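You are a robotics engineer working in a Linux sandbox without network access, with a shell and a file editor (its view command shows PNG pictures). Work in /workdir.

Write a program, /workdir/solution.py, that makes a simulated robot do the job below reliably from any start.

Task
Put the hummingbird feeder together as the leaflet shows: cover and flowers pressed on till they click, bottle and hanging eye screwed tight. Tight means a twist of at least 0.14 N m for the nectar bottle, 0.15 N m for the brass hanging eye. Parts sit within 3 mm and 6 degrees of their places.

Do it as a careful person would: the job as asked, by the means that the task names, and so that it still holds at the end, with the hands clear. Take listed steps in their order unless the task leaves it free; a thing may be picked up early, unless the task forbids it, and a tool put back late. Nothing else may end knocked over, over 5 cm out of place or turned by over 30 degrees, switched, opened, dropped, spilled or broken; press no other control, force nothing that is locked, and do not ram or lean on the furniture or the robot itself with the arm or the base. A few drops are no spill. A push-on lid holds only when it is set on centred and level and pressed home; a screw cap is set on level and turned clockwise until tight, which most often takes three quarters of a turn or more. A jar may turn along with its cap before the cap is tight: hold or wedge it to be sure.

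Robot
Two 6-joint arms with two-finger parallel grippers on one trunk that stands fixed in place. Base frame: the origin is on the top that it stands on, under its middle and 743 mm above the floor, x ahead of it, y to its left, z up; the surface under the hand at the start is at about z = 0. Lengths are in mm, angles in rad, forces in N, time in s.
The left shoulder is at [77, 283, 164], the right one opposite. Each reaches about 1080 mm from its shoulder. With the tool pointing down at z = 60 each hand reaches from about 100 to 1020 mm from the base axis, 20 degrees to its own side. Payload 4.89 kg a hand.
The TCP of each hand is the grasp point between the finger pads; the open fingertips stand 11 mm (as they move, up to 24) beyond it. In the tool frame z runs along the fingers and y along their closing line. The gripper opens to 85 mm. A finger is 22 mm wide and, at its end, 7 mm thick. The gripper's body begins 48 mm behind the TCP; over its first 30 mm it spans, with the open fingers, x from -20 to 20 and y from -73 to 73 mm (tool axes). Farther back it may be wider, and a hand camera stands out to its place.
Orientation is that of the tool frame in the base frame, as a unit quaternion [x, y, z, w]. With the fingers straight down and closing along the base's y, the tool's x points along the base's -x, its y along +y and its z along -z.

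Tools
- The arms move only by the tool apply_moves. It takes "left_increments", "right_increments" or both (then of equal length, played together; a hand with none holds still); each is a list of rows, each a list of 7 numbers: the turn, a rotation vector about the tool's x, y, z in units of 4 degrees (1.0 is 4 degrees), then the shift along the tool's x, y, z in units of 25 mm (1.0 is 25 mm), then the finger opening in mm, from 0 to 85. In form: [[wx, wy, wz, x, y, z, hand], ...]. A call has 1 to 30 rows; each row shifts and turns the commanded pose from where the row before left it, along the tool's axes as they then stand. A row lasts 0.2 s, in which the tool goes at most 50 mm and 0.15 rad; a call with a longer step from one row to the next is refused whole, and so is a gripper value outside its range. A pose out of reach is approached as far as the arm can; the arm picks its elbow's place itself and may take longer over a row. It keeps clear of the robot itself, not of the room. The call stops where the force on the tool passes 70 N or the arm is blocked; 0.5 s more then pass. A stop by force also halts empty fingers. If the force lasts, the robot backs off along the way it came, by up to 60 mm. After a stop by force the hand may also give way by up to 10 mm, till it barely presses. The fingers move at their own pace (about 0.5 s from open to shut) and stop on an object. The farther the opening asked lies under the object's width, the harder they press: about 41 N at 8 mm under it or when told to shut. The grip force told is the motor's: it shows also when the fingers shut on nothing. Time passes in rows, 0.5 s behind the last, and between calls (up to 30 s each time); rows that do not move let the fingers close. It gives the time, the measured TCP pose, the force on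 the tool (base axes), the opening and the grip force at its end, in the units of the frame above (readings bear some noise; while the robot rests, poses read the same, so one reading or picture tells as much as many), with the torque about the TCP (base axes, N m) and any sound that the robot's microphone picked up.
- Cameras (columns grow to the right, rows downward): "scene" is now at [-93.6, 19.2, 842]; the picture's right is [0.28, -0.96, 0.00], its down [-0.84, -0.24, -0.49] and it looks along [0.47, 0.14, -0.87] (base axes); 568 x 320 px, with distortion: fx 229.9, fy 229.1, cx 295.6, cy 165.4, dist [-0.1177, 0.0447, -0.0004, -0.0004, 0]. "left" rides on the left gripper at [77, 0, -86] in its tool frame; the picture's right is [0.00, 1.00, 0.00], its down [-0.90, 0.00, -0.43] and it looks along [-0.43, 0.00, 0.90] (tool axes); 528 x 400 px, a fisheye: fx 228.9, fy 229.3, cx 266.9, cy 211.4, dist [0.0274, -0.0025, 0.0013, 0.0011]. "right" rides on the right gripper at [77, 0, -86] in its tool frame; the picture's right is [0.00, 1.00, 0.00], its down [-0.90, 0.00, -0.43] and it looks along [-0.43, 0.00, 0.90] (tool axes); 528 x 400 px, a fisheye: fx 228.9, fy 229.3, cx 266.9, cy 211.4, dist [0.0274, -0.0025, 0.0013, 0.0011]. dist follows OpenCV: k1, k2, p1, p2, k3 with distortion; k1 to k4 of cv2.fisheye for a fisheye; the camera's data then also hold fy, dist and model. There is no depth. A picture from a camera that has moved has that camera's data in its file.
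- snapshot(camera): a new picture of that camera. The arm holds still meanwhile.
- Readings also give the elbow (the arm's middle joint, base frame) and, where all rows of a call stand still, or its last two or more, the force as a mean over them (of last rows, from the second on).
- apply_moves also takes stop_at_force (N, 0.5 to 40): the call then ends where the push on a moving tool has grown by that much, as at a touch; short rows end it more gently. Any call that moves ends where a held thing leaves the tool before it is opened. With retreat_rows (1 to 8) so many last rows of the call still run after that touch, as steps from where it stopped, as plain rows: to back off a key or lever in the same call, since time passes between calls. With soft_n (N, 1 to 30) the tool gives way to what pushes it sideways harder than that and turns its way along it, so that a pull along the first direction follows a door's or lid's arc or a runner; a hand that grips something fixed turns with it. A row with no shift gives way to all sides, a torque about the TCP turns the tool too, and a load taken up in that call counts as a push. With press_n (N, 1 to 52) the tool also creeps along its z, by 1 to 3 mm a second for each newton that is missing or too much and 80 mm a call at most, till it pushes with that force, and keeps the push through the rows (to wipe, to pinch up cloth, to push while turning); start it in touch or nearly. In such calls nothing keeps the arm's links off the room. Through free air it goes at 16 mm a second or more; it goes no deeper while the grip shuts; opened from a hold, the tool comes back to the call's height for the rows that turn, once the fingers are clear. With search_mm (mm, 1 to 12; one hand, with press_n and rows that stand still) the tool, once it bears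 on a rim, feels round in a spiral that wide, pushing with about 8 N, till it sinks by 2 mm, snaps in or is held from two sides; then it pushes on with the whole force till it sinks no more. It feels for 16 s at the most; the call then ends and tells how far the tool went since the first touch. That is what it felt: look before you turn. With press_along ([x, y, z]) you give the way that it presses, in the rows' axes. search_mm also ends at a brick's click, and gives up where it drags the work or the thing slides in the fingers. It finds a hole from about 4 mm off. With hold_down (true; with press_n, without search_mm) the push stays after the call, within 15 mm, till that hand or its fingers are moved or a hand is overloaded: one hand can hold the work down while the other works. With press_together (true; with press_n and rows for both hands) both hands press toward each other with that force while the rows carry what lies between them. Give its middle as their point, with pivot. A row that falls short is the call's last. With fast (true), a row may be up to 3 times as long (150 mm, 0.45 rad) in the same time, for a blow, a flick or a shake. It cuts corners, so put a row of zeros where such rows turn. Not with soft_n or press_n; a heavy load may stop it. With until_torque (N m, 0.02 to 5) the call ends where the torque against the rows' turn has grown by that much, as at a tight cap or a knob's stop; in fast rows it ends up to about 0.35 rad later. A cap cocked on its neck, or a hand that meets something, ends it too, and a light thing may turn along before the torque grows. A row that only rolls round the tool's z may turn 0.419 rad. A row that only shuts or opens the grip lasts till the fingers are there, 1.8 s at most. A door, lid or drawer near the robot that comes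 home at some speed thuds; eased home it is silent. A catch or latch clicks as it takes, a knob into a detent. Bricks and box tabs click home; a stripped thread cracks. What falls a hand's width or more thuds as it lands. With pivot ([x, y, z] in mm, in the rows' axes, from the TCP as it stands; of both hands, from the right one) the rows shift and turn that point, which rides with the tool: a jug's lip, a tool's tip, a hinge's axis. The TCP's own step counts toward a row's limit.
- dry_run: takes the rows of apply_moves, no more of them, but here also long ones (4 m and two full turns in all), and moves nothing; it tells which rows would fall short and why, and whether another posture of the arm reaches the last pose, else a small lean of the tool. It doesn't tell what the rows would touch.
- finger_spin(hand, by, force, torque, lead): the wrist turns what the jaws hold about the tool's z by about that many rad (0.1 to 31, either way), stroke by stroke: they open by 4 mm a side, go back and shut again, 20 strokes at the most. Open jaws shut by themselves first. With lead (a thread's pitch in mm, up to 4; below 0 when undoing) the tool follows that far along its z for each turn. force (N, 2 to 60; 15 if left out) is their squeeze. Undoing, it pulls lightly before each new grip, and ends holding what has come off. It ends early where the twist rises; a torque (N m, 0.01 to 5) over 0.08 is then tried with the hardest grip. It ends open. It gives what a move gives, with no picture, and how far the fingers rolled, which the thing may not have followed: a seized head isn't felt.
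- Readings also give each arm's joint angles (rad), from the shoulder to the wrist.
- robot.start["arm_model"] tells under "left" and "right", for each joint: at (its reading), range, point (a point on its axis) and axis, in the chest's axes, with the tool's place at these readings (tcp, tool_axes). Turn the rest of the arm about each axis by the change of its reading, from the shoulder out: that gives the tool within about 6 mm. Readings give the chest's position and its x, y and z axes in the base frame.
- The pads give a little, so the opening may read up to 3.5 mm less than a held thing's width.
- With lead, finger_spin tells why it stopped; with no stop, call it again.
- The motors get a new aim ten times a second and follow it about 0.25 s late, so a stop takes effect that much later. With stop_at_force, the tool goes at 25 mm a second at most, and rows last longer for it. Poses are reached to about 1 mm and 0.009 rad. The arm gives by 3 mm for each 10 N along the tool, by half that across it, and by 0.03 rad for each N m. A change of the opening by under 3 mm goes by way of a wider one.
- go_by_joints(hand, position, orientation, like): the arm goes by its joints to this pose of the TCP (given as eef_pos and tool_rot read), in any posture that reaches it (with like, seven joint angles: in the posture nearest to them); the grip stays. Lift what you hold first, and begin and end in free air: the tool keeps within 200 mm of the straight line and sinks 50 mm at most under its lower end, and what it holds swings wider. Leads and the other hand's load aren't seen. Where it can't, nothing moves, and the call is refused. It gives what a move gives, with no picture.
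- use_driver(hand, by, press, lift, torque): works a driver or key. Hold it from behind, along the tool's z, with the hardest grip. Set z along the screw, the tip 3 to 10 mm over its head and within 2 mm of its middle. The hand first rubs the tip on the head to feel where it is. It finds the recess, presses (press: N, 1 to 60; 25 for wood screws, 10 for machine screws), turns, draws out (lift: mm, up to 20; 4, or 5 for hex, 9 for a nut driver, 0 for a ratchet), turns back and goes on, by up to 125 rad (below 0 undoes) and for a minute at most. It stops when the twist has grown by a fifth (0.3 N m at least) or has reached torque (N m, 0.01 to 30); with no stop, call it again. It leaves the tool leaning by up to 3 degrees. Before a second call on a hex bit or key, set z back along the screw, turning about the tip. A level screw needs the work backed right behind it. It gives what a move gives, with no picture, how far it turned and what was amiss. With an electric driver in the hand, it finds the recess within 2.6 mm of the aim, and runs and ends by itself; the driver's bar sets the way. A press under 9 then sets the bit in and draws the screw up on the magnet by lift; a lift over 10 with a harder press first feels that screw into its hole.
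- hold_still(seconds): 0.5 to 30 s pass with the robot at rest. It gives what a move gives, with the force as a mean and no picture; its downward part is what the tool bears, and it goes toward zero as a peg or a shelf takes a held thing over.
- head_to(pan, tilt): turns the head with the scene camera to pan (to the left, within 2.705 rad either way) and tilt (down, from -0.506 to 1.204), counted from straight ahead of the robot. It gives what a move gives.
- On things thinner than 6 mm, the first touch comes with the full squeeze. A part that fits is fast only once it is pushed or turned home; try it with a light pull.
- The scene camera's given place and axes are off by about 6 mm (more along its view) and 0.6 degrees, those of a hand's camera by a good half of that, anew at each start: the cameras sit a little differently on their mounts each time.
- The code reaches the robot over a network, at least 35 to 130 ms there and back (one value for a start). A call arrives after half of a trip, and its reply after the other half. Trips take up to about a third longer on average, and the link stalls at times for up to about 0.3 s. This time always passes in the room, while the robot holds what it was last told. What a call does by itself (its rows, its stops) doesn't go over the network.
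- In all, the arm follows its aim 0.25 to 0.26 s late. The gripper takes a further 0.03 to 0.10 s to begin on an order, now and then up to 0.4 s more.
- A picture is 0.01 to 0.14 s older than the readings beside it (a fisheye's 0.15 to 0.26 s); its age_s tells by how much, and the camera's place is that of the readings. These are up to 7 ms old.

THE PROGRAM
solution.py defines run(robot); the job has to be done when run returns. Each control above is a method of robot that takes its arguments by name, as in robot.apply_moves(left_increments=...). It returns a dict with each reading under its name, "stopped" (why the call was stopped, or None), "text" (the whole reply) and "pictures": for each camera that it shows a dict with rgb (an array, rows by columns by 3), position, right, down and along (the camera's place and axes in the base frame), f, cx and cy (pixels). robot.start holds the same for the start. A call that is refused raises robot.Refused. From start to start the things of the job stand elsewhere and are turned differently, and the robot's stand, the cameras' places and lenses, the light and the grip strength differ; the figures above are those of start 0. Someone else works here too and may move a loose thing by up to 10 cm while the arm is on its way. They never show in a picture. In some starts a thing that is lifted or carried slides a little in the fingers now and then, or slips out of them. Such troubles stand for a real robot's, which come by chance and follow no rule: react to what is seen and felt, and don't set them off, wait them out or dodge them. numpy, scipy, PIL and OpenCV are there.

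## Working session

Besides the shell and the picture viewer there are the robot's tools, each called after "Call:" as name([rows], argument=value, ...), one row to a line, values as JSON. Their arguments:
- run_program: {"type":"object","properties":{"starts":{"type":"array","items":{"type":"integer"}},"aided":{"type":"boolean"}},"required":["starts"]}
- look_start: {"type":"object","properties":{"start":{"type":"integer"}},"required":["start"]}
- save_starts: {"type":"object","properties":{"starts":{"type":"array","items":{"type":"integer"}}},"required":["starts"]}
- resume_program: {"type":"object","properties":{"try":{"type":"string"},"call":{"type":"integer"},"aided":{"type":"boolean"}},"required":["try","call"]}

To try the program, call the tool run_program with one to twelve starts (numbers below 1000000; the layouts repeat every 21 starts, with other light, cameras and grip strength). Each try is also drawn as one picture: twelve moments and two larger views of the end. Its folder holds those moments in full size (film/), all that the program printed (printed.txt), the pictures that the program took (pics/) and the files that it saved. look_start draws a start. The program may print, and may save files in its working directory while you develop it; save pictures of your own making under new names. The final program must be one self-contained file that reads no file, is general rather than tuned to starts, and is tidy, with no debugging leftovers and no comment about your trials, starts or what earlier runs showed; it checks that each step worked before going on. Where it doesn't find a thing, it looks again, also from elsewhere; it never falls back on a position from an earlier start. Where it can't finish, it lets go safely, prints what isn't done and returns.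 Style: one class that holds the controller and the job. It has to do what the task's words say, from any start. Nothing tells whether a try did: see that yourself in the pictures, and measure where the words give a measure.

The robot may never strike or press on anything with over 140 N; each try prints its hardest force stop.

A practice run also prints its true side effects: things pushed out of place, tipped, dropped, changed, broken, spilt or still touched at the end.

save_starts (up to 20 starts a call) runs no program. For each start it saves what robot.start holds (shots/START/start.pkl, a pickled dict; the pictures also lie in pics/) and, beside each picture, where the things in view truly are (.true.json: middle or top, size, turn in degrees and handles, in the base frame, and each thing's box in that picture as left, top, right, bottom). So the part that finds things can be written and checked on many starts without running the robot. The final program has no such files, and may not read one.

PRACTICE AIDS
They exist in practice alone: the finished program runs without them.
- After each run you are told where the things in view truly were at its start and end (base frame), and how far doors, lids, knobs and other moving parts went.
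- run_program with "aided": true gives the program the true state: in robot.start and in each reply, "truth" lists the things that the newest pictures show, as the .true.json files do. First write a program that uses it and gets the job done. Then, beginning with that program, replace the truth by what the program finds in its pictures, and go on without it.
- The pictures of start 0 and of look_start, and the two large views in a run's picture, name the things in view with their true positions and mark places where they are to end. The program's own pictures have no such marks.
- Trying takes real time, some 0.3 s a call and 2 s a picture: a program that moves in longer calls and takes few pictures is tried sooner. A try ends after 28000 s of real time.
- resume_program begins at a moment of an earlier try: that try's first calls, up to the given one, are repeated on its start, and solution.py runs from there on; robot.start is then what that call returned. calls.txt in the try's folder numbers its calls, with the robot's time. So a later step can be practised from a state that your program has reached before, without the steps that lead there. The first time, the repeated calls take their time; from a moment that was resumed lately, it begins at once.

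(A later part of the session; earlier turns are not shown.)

View /workdir/v/a.png

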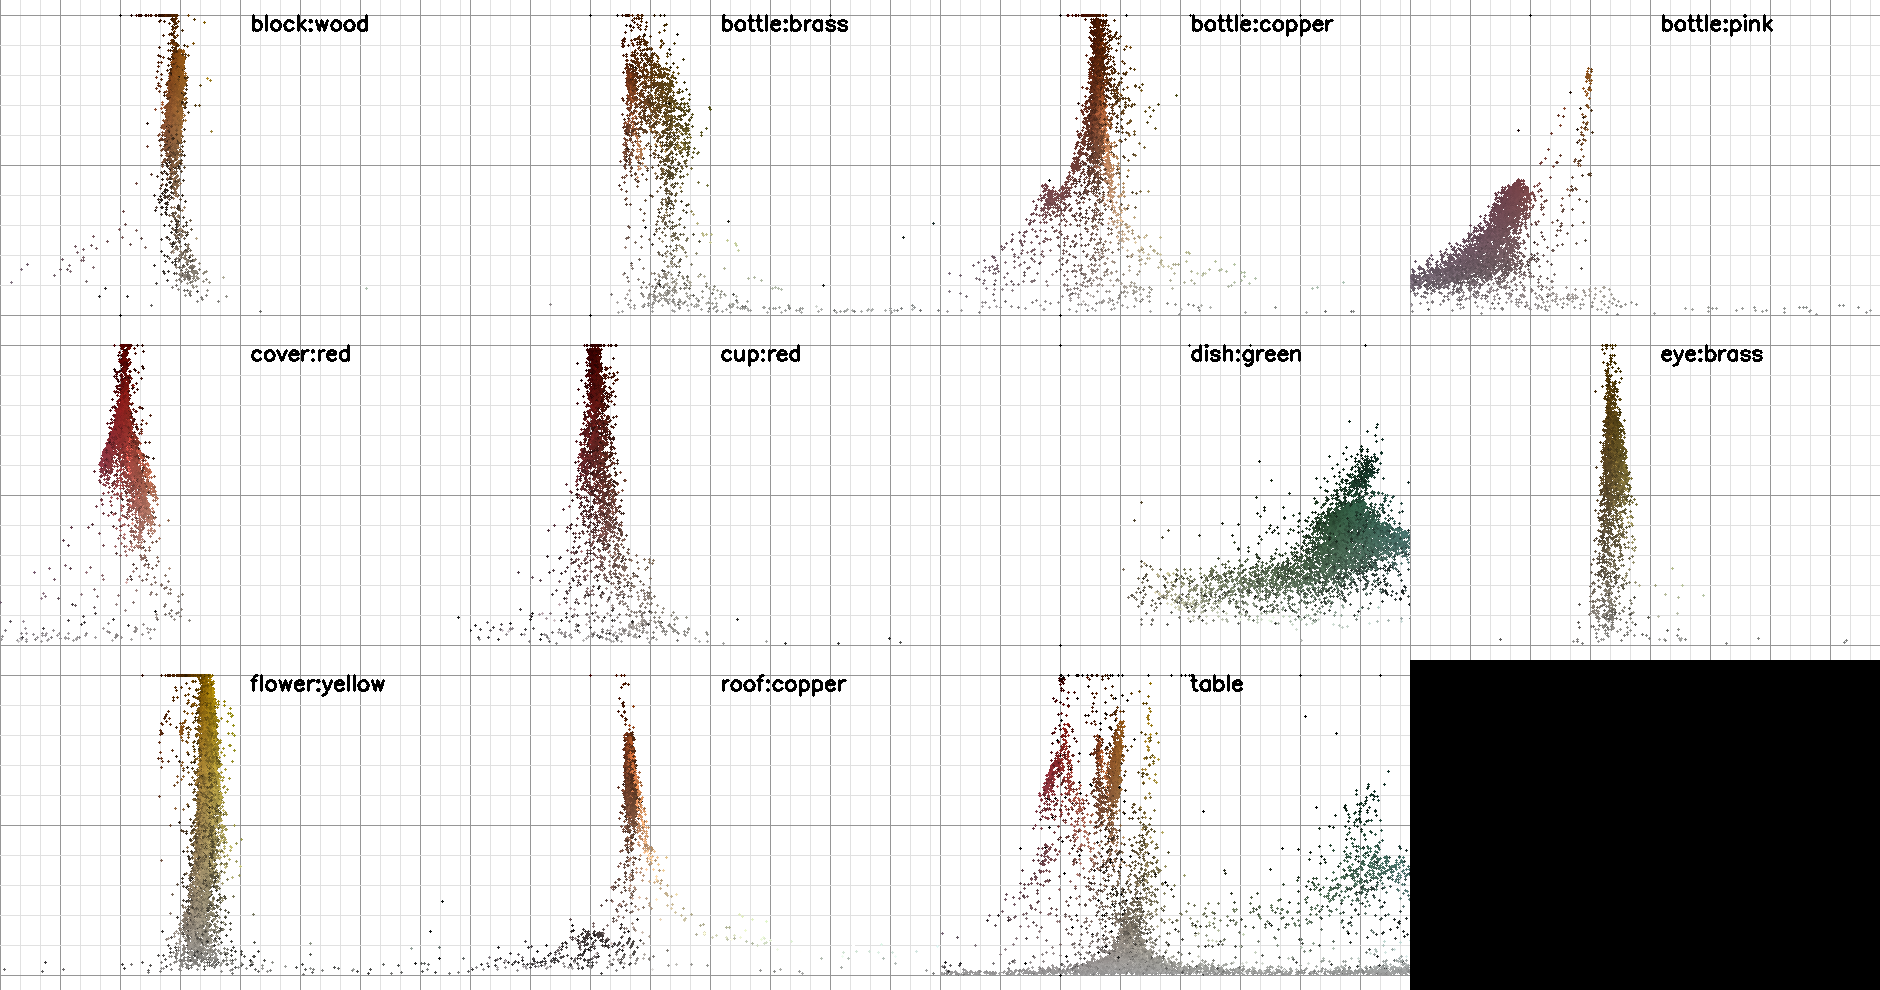

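```bash
cd /workdir; ls; cat src/a_head.py src/b_parts.py
```

```text
col.py
dev.py
drytest.py
e1.py
e10.py
e11.py
e12.py
e13.py
e14.py
e15.py
e2.py
e3.py
e4.py
e5.py
e6.py
e7.py
e8.py
e9.py
lib.py
meas.py
mont.py
pics
pr.sh
rect.py
runs
shots
show.py
solution.py
src
start0
tab.py
v
"""Puts the hummingbird feeder together: cover, four flowers, bottle, roof, ant moat, hanging eye.

Parts are found by colour in the scene and hand pictures and then measured by fitting their
outlines. Lengths are in mm, angles in rad, forces in N, torques in N m. A frame is a 4 x 4 matrix.
"""
import functools
import itertools

import cv2
import numpy as np
from scipy.spatial.transform import Rotation

UP = np.array([0.0, 0.0, 1.0])
HANDS = ("left", "right")


# ---------------------------------------------------------------- frames

def unit(v):
    v = np.asarray(v, float)
    return v / (np.linalg.norm(v, axis=-1, keepdims=True) + 1e-12)


def turn(vector):
    return Rotation.from_rotvec(vector).as_matrix()


def turn_vector(matrix):
    return Rotation.from_matrix(matrix).as_rotvec()


def wrap(angle, period=2 * np.pi):
    return (angle + period / 2) % period - period / 2


def heading(angle):
    return np.stack([np.cos(angle), np.sin(angle), np.zeros_like(angle)], -1)


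def frame(position=(0, 0, 0), axes=None):
    out = np.eye(4)
    out[:3, 3] = position
    if axes is not None:
        out[:3, :3] = axes
    return out


def inverse(pose):
    return frame(-pose[:3, :3].T @ pose[:3, 3], pose[:3, :3].T)


def apply(pose, points):
    return np.asarray(points, float) @ pose[:3, :3].T + pose[:3, 3]


def shifted(pose, by):
    return frame(pose[:3, 3] + by, pose[:3, :3])


def tilt_of(pose):
    return float(np.arccos(np.clip(pose[2, 2], -1, 1)))


def yaw_of(pose):
    return float(np.arctan2(pose[1, 0], pose[0, 0]))


def gap(a, b):
    """Distance on the table between two frames."""
    return float(np.linalg.norm(a[:2, 3] - b[:2, 3]))


def fingers_down(yaw, lean=0.0):
    """Tool axes: the camera looks towards yaw and the fingers lean that way from straight down."""
    return turn(UP * yaw) @ turn([0, -lean, 0]) @ np.diag([-1.0, 1.0, -1.0])



# ---------------------------------------------------------------- shapes

def circle(radius, height, count=None, centre=(0, 0)):
    """Points and tangents of a level circle."""
    angles = np.linspace(0, 2 * np.pi, count or int(np.clip(radius * 2.5, 14, 100)), endpoint=False)
    return radius * heading(angles) + [*centre, height], heading(angles + np.pi / 2)


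def wire(corners, step=5.0):
    """Points and tangents along straight pieces, the corners left out."""
    points, tangents = [], []
    for a, b in zip(corners[:-1], corners[1:]):
        count = max(1, int(np.linalg.norm(b - a) / step))
        points.append(a + (np.arange(count)[:, None] + 0.5) / count * (b - a))
        tangents.append(np.tile(unit(b - a), (count, 1)))
    return np.vstack(points), np.vstack(tangents)


PERCH = 88.5 * heading(np.arange(17) * np.pi / 8) + 8 * UP
SPOKES = [np.outer([67, 85], heading(np.pi / 4 + k * np.pi / 2)) + 8 * UP for k in range(4)]
HOLES = 46.0 * heading(np.arange(4) * np.pi / 2) + 10.5 * UP
RING = tuple(a[:, [0, 2, 1]] + [0, 0, z] for a, z in zip(circle(12.5, 0, 28), (29.5, 0)))

# Each part is a profile (radius, height) turned about its z axis, with its foot at z = 0.
# creases: circles that show as edges; tubes: (points, tangents, radius); bulk: the profile to keep clear of.
SHAPES = {
    "dish": dict(colour="green", profile=[(0, 0), (62, 0), (64, 30), (60.5, 30), (58, 3), (0, 3)],
                 creases=[(64, 30), (60.5, 30)], bulk=[(0, 0), (91, 0), (91, 11), (64, 11), (64, 30), (0, 30)],
                 tubes=[(*wire(PERCH, 8), 2.0)] + [(*wire(spoke, 3), 2.0) for spoke in SPOKES]),
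    "cover": dict(colour="red", profile=[(0, 0), (60, 0), (60, 7), (66.5, 7), (66.5, 10.5), (19.5, 10.5), (19.5, 27),
                                         (14.5, 27), (14.5, 10.5), (0, 10.5)],
                  creases=[(66.5, 10.5), (19.5, 27), (14.5, 27)], holes=[circle(4.8, h[2], 16, h[:2]) for h in HOLES]),
    "flower": dict(colour="yellow", profile=[(0, 0), (4, 0), (4, 9), (11.5, 9), (13.3, 14), (13.3, 21), (2.7, 17), (0, 17)],
                   creases=[(4, 0), (11.5, 9), (13.3, 21), (2.7, 17)], lobes=0.08),
    "bottle": dict(colour="pink", profile=[(0, 0), (13, 0), (13, 16), (26.5, 40), (26.5, 120), (27.5, 120), (27.5, 130),
                                           (12, 130), (12, 140), (3, 140), (3, 192), (0, 192)],
                   creases=[(27.5, 120), (27.5, 130), (12, 140), (3, 192)]),
    "roof": dict(colour="copper", profile=[(0, 18), (12, 18), (70, 0), (71, 0), (71, 1.5), (13, 21), (13, 35), (0, 35)],
                 creases=[(71, 1), (13, 35), (3.5, 35)]),
    "cup": dict(colour="red", profile=[(0, 0), (24, 0), (24, 28), (22, 28), (22, 2), (7, 2), (7, 28), (0, 28)],
                creases=[(24, 0), (24, 28), (22, 28), (7, 28), (3.4, 28)]),
    "eye": dict(colour="brass", profile=[(0, 0), (11, 0), (11, 12), (4, 12), (4, 15), (0, 15)],
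                creases=[(11, 0), (11, 12)], bulk=[(0, 0), (11, 0), (15.5, 24), (15.5, 35), (7, 45), (0, 45)],
                tubes=[(*RING, 3.0)]),
}
BLOCK = np.array([90.0, 60.0, 10.0])
LEAFLET = np.array([210.0, 96.0, 265.0])
CELL, BORDER = 0.25, 30.0


@functools.cache
def distance_table(kind, bulky):
    shape = SHAPES[kind]
    profile = np.array(shape.get("bulk", shape["profile"]) if bulky else shape["profile"], float)
    size = np.ceil((profile.max(0) + [BORDER, 2 * BORDER]) / CELL).astype(int)
    solid = np.zeros(size[::-1], np.uint8)
    cv2.fillPoly(solid, [np.round((profile + [0, BORDER]) / CELL).astype(np.int32)], 1)
    outside, inside = (cv2.distanceTransform(side, cv2.DIST_L2, cv2.DIST_MASK_PRECISE) for side in (1 - solid, solid))
    return (outside - np.maximum(inside - 1, 0)) * CELL


def lobed(kind, points):
    """Factor by which the flower's five petals stretch the radius at these points."""
    petals = np.cos(5 * np.arctan2(points[..., 1], points[..., 0])) * (np.hypot(points[..., 0], points[..., 1]) > 7)
    return 1 + SHAPES[kind].get("lobes", 0) * petals


def distance_to(kind, points, bulky=True):
    """Signed distance of points, given in the thing's own frame, from its surface."""
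    if kind == "block":
        beyond = abs(points - BLOCK[2] * UP) - BLOCK
        return np.linalg.norm(np.maximum(beyond, 0), axis=-1) + np.minimum(beyond.max(-1), 0)
    if kind == "leaflet":
        slope = (abs(points[..., 1]) * LEAFLET[2] + (points[..., 2] - LEAFLET[2]) * LEAFLET[1]) / np.hypot(*LEAFLET[1:])
        return np.maximum.reduce([slope, abs(points[..., 0]) - LEAFLET[0], points[..., 2] - LEAFLET[2]])
    table = distance_table(kind, bulky)
    radius = np.hypot(points[..., 0], points[..., 1])
    if "lobes" in SHAPES[kind]:
        radius = radius / lobed(kind, points)
    across, up = radius / CELL, (points[..., 2] + BORDER) / CELL
    column, row = np.minimum(across, table.shape[1] - 1), np.clip(up, 0, table.shape[0] - 1)
    return table[(row + 0.5).astype(int), (column + 0.5).astype(int)] + np.hypot(across - column, up - row) * CELL * 0.8


def with_petals(kind, points):
    return points * (1 + (lobed(kind, points)[..., None] - 1) * [1, 1, 0])


@functools.cache
def solids(kind):
    """Convex pieces of a thing, each as its colour and a cloud of points."""
    if kind == "block":
        corners = np.array([[1, 1, 0], [-1, 1, 0], [-1, -1, 0], [1, -1, 0], [1, 1, 0]]) * BLOCK
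        rim = np.vstack([wire(corners, 30)[0], corners])
        return [("wood", np.vstack([rim, rim + 2 * BLOCK[2] * UP]))]
    shape, pieces = SHAPES[kind], []
    for low, high in zip(shape["profile"][:-1], shape["profile"][1:]):
        if high[1] > low[1]:
            colour = shape["colour"] if kind != "bottle" or low[1] < 120 else "copper" if low[1] < 140 else "brass"
            pieces.append((colour, with_petals(kind, np.vstack([circle(*end, 20)[0] for end in (low, high)]))))
    if kind == "eye":
        beads = RING[0][::2, None] + 3.0 * np.vstack([np.eye(3), -np.eye(3)])
        pieces += [("brass", np.vstack(pair)) for pair in zip(beads, np.roll(beads, 1, 0))]
    return pieces


def edges_of(kind, camera):
    """Points and tangents of all edges and outlines as seen from this point of the part's frame."""
    shape = SHAPES[kind]
    curves = [circle(*crease) for crease in shape["creases"]] + shape.get("holes", [])
    away, towards = np.hypot(camera[0], camera[1]) + 1e-6, np.arctan2(camera[1], camera[0])
    for (r0, z0), (r1, z1) in zip(shape["profile"][:-1], shape["profile"][1:]):
        cosine = (r0 + (r1 - r0) * (camera[2] - z0) / (z1 - z0)) / away if z1 - z0 > 4 else 1
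        for side in (-1, 1) if abs(cosine) < 1 else ():
            outward = heading(towards + side * np.arccos(cosine))
            curves.append(wire([r0 * outward + z0 * UP, r1 * outward + z1 * UP], 3.0))
    for points, tangents, radius in shape.get("tubes", []):
        across = radius * unit(np.cross(tangents, camera - points))
        curves += [(points + across, tangents), (points - across, tangents)]
    points, tangents = (np.vstack(part) for part in zip(*curves))
    if "lobes" in shape:
        points, tangents = with_petals(kind, points), with_petals(kind, points + 0.01 * tangents) - with_petals(kind, points)
    return points, unit(tangents)
```

```bash
cd /workdir; cat src/c_camera.py src/d_arm.py dev.py
```

```text
# ---------------------------------------------------------------- cameras

def nudge(step):
    """The frame of a small shift and turn."""
    return frame(step[:3], turn(step[3:]))


def project(view, points, pose=None):
    """Pixels of points given in the base frame, for the view's own camera pose or another."""
    local = apply(inverse(view["pose"] if pose is None else pose), points)
    k, radius = view["dist"], np.hypot(local[..., 0], local[..., 1]) + 1e-9
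    angle = np.arctan2(radius, local[..., 2])
    if view["hand"]:
        scaled = angle * (1 + k[0] * angle ** 2 + k[1] * angle ** 4 + k[2] * angle ** 6 + k[3] * angle ** 8)
    else:
        flat = np.tan(np.minimum(angle, 1.1))
        scaled = flat * (1 + k[0] * flat ** 2 + k[1] * flat ** 4)
    return local[..., :2] * (scaled / radius)[..., None] * view["focal"] + view["centre"]


def rays(view, pixels):
    """Directions in the base frame along which these pixels look."""
    offset = (np.asarray(pixels, float) - view["centre"]) / view["focal"]
    radius = np.linalg.norm(offset, axis=-1) + 1e-9
    angles = np.linspace(0, 1.7 if view["hand"] else 1.1, 400)
    fan = project(view, np.stack([np.sin(angles), 0 * angles, np.cos(angles)], -1), np.eye(4))
    angle = np.interp(radius, (fan[:, 0] - view["centre"][0]) / view["focal"][0], angles)
    return np.concatenate([offset * (np.sin(angle) / radius)[..., None], np.cos(angle)[..., None]], -1) @ view["pose"][:3, :3].T


def at_height(view, pixels, height):
    direction = rays(view, pixels)
    return view["pose"][:3, 3] + direction * ((height - view["pose"][2, 3]) / np.minimum(direction[..., 2:], -1e-3))


def sample(image, pixels):
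    grid = np.asarray(pixels, np.float32).reshape(-1, pixels.shape[-2], 2)
    return cv2.remap(image, grid, None, cv2.INTER_LINEAR).reshape(pixels.shape[:-1] + image.shape[2:])


def behind_fingers(view, points):
    """Which points the gripper hides from its own camera."""
    hidden = np.zeros(points.shape[:-1], bool)
    if not view["hand"]:
        return hidden
    half, tip = view["opening"] / 2, fingertip(view["opening"])
    boxes = [([-11.5, half + 0.5, tip - 40], [11.5, half + 9, tip + 1]), ([-14, half, tip - 62], [14, half + 14, tip - 33]),
             ([-20, half - 2, -75], [20, half + 28, tip - 55]), ([-20, 0, -110], [20, 60, -54])]
    start = apply(inverse(view["tool"]), view["pose"][:3, 3])
    span = apply(inverse(view["tool"]), points) - start + 1e-9
    for (low, high), side in itertools.product(boxes, ([1, 1, 1], [1, -1, 1])):
        a, b = (np.multiply(low, side) - start) / span, (np.multiply(high, side) - start) / span
        enter, leave = np.minimum(a, b).max(-1), np.maximum(a, b).min(-1)
        hidden |= (enter < leave) & (enter < 1) & (leave > 0)
    return hidden


def make_view(picture, hand=None, tool=None, opening=None, correction=np.eye(4)):
    axes = Rotation.from_matrix(np.array([picture[key] for key in ("right", "down", "along")], float).T).as_matrix()
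    view = dict(given=frame(picture["position"], axes), hand=hand, tool=tool, opening=opening, dist=picture["dist"],
                focal=np.array([picture["f"], picture["fy"]]), centre=np.array([picture["cx"], picture["cy"]]))
    view["pose"] = view["given"] @ correction
    view["rgb"] = np.asarray(picture["rgb"], np.float32)
    rows, columns = view["rgb"].shape[:2]
    pixels = np.stack(np.meshgrid(np.arange(0, columns, 2), np.arange(0, rows, 2)), -1) + 0.5
    direction = rays(view, pixels)
    free = ~behind_fingers(view, view["pose"][:3, 3] + 1000 * direction) & (direction @ axes[:, 2] > 0.42)
    view["free"] = cv2.resize(free.astype(np.float32), (columns, rows), interpolation=cv2.INTER_NEAREST)
    return view


def silhouette(view, kind, pose, colour=None, corner=(0, 0), size=None):
    """Mask of a thing, or of its pieces of one colour, in the picture or in a window of it."""
    mask = np.zeros(view["rgb"].shape[:2] if size is None else size, np.uint8)
    for piece_colour, points in solids(kind):
        if colour in (None, piece_colour):
            pixels = np.round((project(view, apply(pose, points)) - corner) * 16).astype(np.int32)
            cv2.fillConvexPoly(mask, cv2.convexHull(pixels), 1, shift=4)
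    return mask

# ---------------------------------------------------------------- arms

SIDE = {"left": 1.0, "right": -1.0}
UPPER_ARM, FOREARM, WRIST_OFFSET, WRIST_LINK, TOOL_LENGTH = 425.0, 392.0, 134.0, 100.0, 242.0
ROLL_LIMIT = 2.95
CAMERA = frame([77.0, 0.0, -86.2], np.array([[0, 1, 0], [-0.9026, 0, -0.4305], [-0.4305, 0, 0.9026]]).T)
CAMERA_SLANT = 0.445
MAST = np.array([[0, 0, 0, 0, 0, 40, 48], [-30, 0, 150, 40, 0, 150, 36], [0, 0, 40, 0, 0, 900, 26]], float)


def fingertip(opening):
    """How far the fingertips stand beyond the TCP at this opening."""
    return float(np.sqrt(57.5 ** 2 - (opening / 2 - 5.7) ** 2) - 33.0)


def hand_balls(opening):
    """The gripper and its camera as balls (x, y, z, radius) in the tool frame."""
    tip, half = fingertip(opening), opening / 2
    balls = [(0, 0, -68, 22), (0, 0, -100, 40), (80, 0, -97, 20), (55, 0, -112, 15), (-45, 0, -100, 21)]
    for side in (-1, 1):
        balls += [(x, side * (half + 3.5), tip - z, 3.5) for x in (-7.5, 0, 7.5) for z in (3.5, 10)]
        balls += [(x, side * (half + 5), tip - z, 5.5) for x in (-5.5, 5.5) for z in (18, 28)]
        balls += [(0, side * (half + 13), tip - 42, 14), (0, side * (half + 16), tip - 58, 17),
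                  (0, side * (38 + half / 3), -68, 22), (0, side * 30, -75, 24)]
    return np.array(balls, float)


def arm_plane(shoulder, side, position, tool_z):
    """Forward and inward directions of the arm's plane and the direction of the last wrist link."""
    reach = position - TOOL_LENGTH * tool_z - shoulder
    radius = np.maximum(np.hypot(reach[..., 0], reach[..., 1]), WRIST_OFFSET + 1e-3)
    azimuth = np.arctan2(reach[..., 1], reach[..., 0]) + side * np.arcsin(WRIST_OFFSET / radius)
    forward, inward = heading(azimuth), heading(azimuth - side * np.pi / 2)
    return forward, inward, side * np.cross(inward, tool_z)


def roll_of(shoulder, side, poses):
    """Angle of the last joint, counted anticlockwise from above when the fingers point down."""
    tool_x, tool_z = poses[..., :3, 0], poses[..., :3, 2]
    link = unit(arm_plane(shoulder, side, poses[..., :3, 3], tool_z)[2])
    return np.arctan2((np.cross(link, tool_x) * tool_z).sum(-1), -(link * tool_x).sum(-1))


def poses_with_roll(shoulder, side, position, tool_z, roll):
    link = unit(arm_plane(shoulder, side, position, tool_z)[2])
    tool_x = np.cross(tool_z, link) * np.sin(roll)[:, None] - link * np.cos(roll)[:, None]
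    poses = np.tile(np.eye(4), (len(roll), 1, 1))
    poses[:, :3] = np.stack([tool_x, np.cross(tool_z, tool_x), tool_z, position], -1)
    return poses


def arm_links(shoulder, side, poses):
    """Elbow-up solution for each pose: the links as capsules (end, end, radius), and if it exists."""
    position, tool_z = poses[:, :3, 3], poses[:, :3, 2]
    forward, inward, link = arm_plane(shoulder, side, position, tool_z)
    wrist3 = position - TOOL_LENGTH * tool_z
    wrist2 = wrist3 - WRIST_LINK * unit(link)
    wrist1 = wrist2 - (WRIST_OFFSET - 7) * inward
    out, up = ((wrist1 - shoulder) * forward).sum(-1), wrist1[:, 2] - shoulder[2]
    bend = np.arccos(np.clip((out ** 2 + up ** 2 - UPPER_ARM ** 2 - FOREARM ** 2) / (2 * UPPER_ARM * FOREARM), -1, 1))
    pitch = np.arctan2(out, up) - np.arctan2(FOREARM * np.sin(bend), UPPER_ARM + FOREARM * np.cos(bend))
    elbow = shoulder + UPPER_ARM * (np.sin(pitch)[:, None] * forward + np.cos(pitch)[:, None] * UP)
    wrist_angle = pitch + bend + np.arctan2(link[:, 2], (link * forward).sum(-1))
    exists = ((np.linalg.norm((wrist3 - shoulder)[:, :2], axis=1) > WRIST_OFFSET + 25) & (bend > 0.35) & (bend < 2.8)
              & (pitch > -1.3) & (wrist_angle > -0.9) & (wrist_angle < 4.4) & (forward[:, 0] > -0.97)
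              & (np.linalg.norm(link, axis=1) > 0.4) & (abs(roll_of(shoulder, side, poses)) < ROLL_LIMIT))
    top = np.broadcast_to(shoulder, position.shape)
    links = [(top - 150 * UP, top + 10 * UP, 68), (top, top + 150 * inward, 64),
             (top + 138 * inward, elbow + 138 * inward, 52), (elbow + 150 * inward, elbow, 62),
             (elbow + 7 * inward, wrist1, 46), (wrist1 - 15 * inward, wrist2, 44),
             (wrist2 - 20 * unit(link), wrist3, 44), (wrist3 - 10 * tool_z, position - 120 * tool_z, 42)]
    return np.stack([np.column_stack([a, b, np.full(len(a), r)]) for a, b, r in links], 1), exists


def link_balls(links):
    steps = np.linspace(0, 1, 8)[:, None]
    centres = links[..., None, :3] * (1 - steps) + links[..., None, 3:6] * steps
    radii = np.broadcast_to(links[..., None, 6:], centres.shape[:-1] + (1,))
    return np.concatenate([centres, radii], -1).reshape(links.shape[:-2] + (-1, 4))


def placed_balls(poses, balls):
    centres = np.einsum("nij,kj->nki", poses[:, :3, :3], balls[:, :3]) + poses[:, None, :3, 3]
    return np.concatenate([centres, np.broadcast_to(balls[:, 3:], centres.shape[:2] + (1,))], -1)


def capsule_room(balls, capsules):
    """Least room between the balls (n, k, 4) and the capsules ((n,) m, 7), for each n."""
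    start, span = capsules[..., None, :, :3], capsules[..., None, :, 3:6] - capsules[..., None, :, :3]
    offset = balls[:, :, None, :3] - start
    along = np.clip((offset * span).sum(-1) / ((span * span).sum(-1) + 1e-9), 0, 1)
    room = np.linalg.norm(offset - along[..., None] * span, axis=-1) - capsules[..., None, :, 6] - balls[:, :, 3:]
    return room.min((1, 2))

import pickle,json,glob,os,sys,time
for f in sorted(glob.glob('/workdir/src/*.py')): exec(compile(open(f).read(),f,'exec'))
np.set_printoptions(precision=2,suppress=True,linewidth=170)
HEIGHT=dict(dish=30,cover=27,flower=21,bottle=192,roof=35,cup=28,eye=45,block=20,leaflet=265)
def truth_things(ts):
    out=[]
    for t in ts:
        k=t['name'].split()[-1]
        c=np.array(t['centre'],float)
        z=c[2]-HEIGHT[k]/2
        out.append(dict(kind=k,pose=frame([c[0],c[1],0 if abs(z)<.8 else z],turn(UP*np.radians(t['yaw']))),tilt=t['tilt'],centre=c))
    return out
def view_from(pic,last,hand,corr=np.eye(4)):
    if hand=='scene':return make_view(pic)
    return make_view(pic,hand,frame(last[hand+'_eef_pos'],Rotation.from_quat(last[hand+'_tool_rot']).as_matrix()),last[hand+'_opening'],corr)
def load(f,corr=np.eye(4)):
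    d=pickle.load(open(f,'rb'));p=d['pic']
    hand=min(HANDS,key=lambda h:np.linalg.norm(np.subtract(d['last'][h+'_eef_pos'],p['position']))) if len(p['dist'])==4 else 'scene'
    v=view_from(p,d['last'],hand,corr);v['truth']=truth_things(d['truth'] or []);v['file']=f
    return v
def start_views(s):
    st=pickle.load(open(f'/workdir/shots/{s}/start.pkl','rb'));th={}
    for c in ['scene','left','right']:
        for t in json.load(open(f'/workdir/shots/{s}/pics/000_{c}.true.json'))['things']: th[(t['name'],tuple(t['centre']))]=t
    return [view_from(st['pictures'][c],st,c) for c in ['scene','left','right']],truth_things(th.values())
def bgr(v): return np.clip(v['rgb'][:,:,::-1],0,255).astype(np.uint8)
def grid(ims,cols,out='/workdir/v/a.png'):
    h=max(i.shape[0] for i in ims);w=max(i.shape[1] for i in ims);rows=(len(ims)+cols-1)//cols
    M=np.zeros((h*rows,w*cols,3),np.uint8)
    for k,i in enumerate(ims):
        r,c=divmod(k,cols);M[r*h:r*h+i.shape[0],c*w:c*w+i.shape[1]]=i
    cv2.imwrite(out,M)
```

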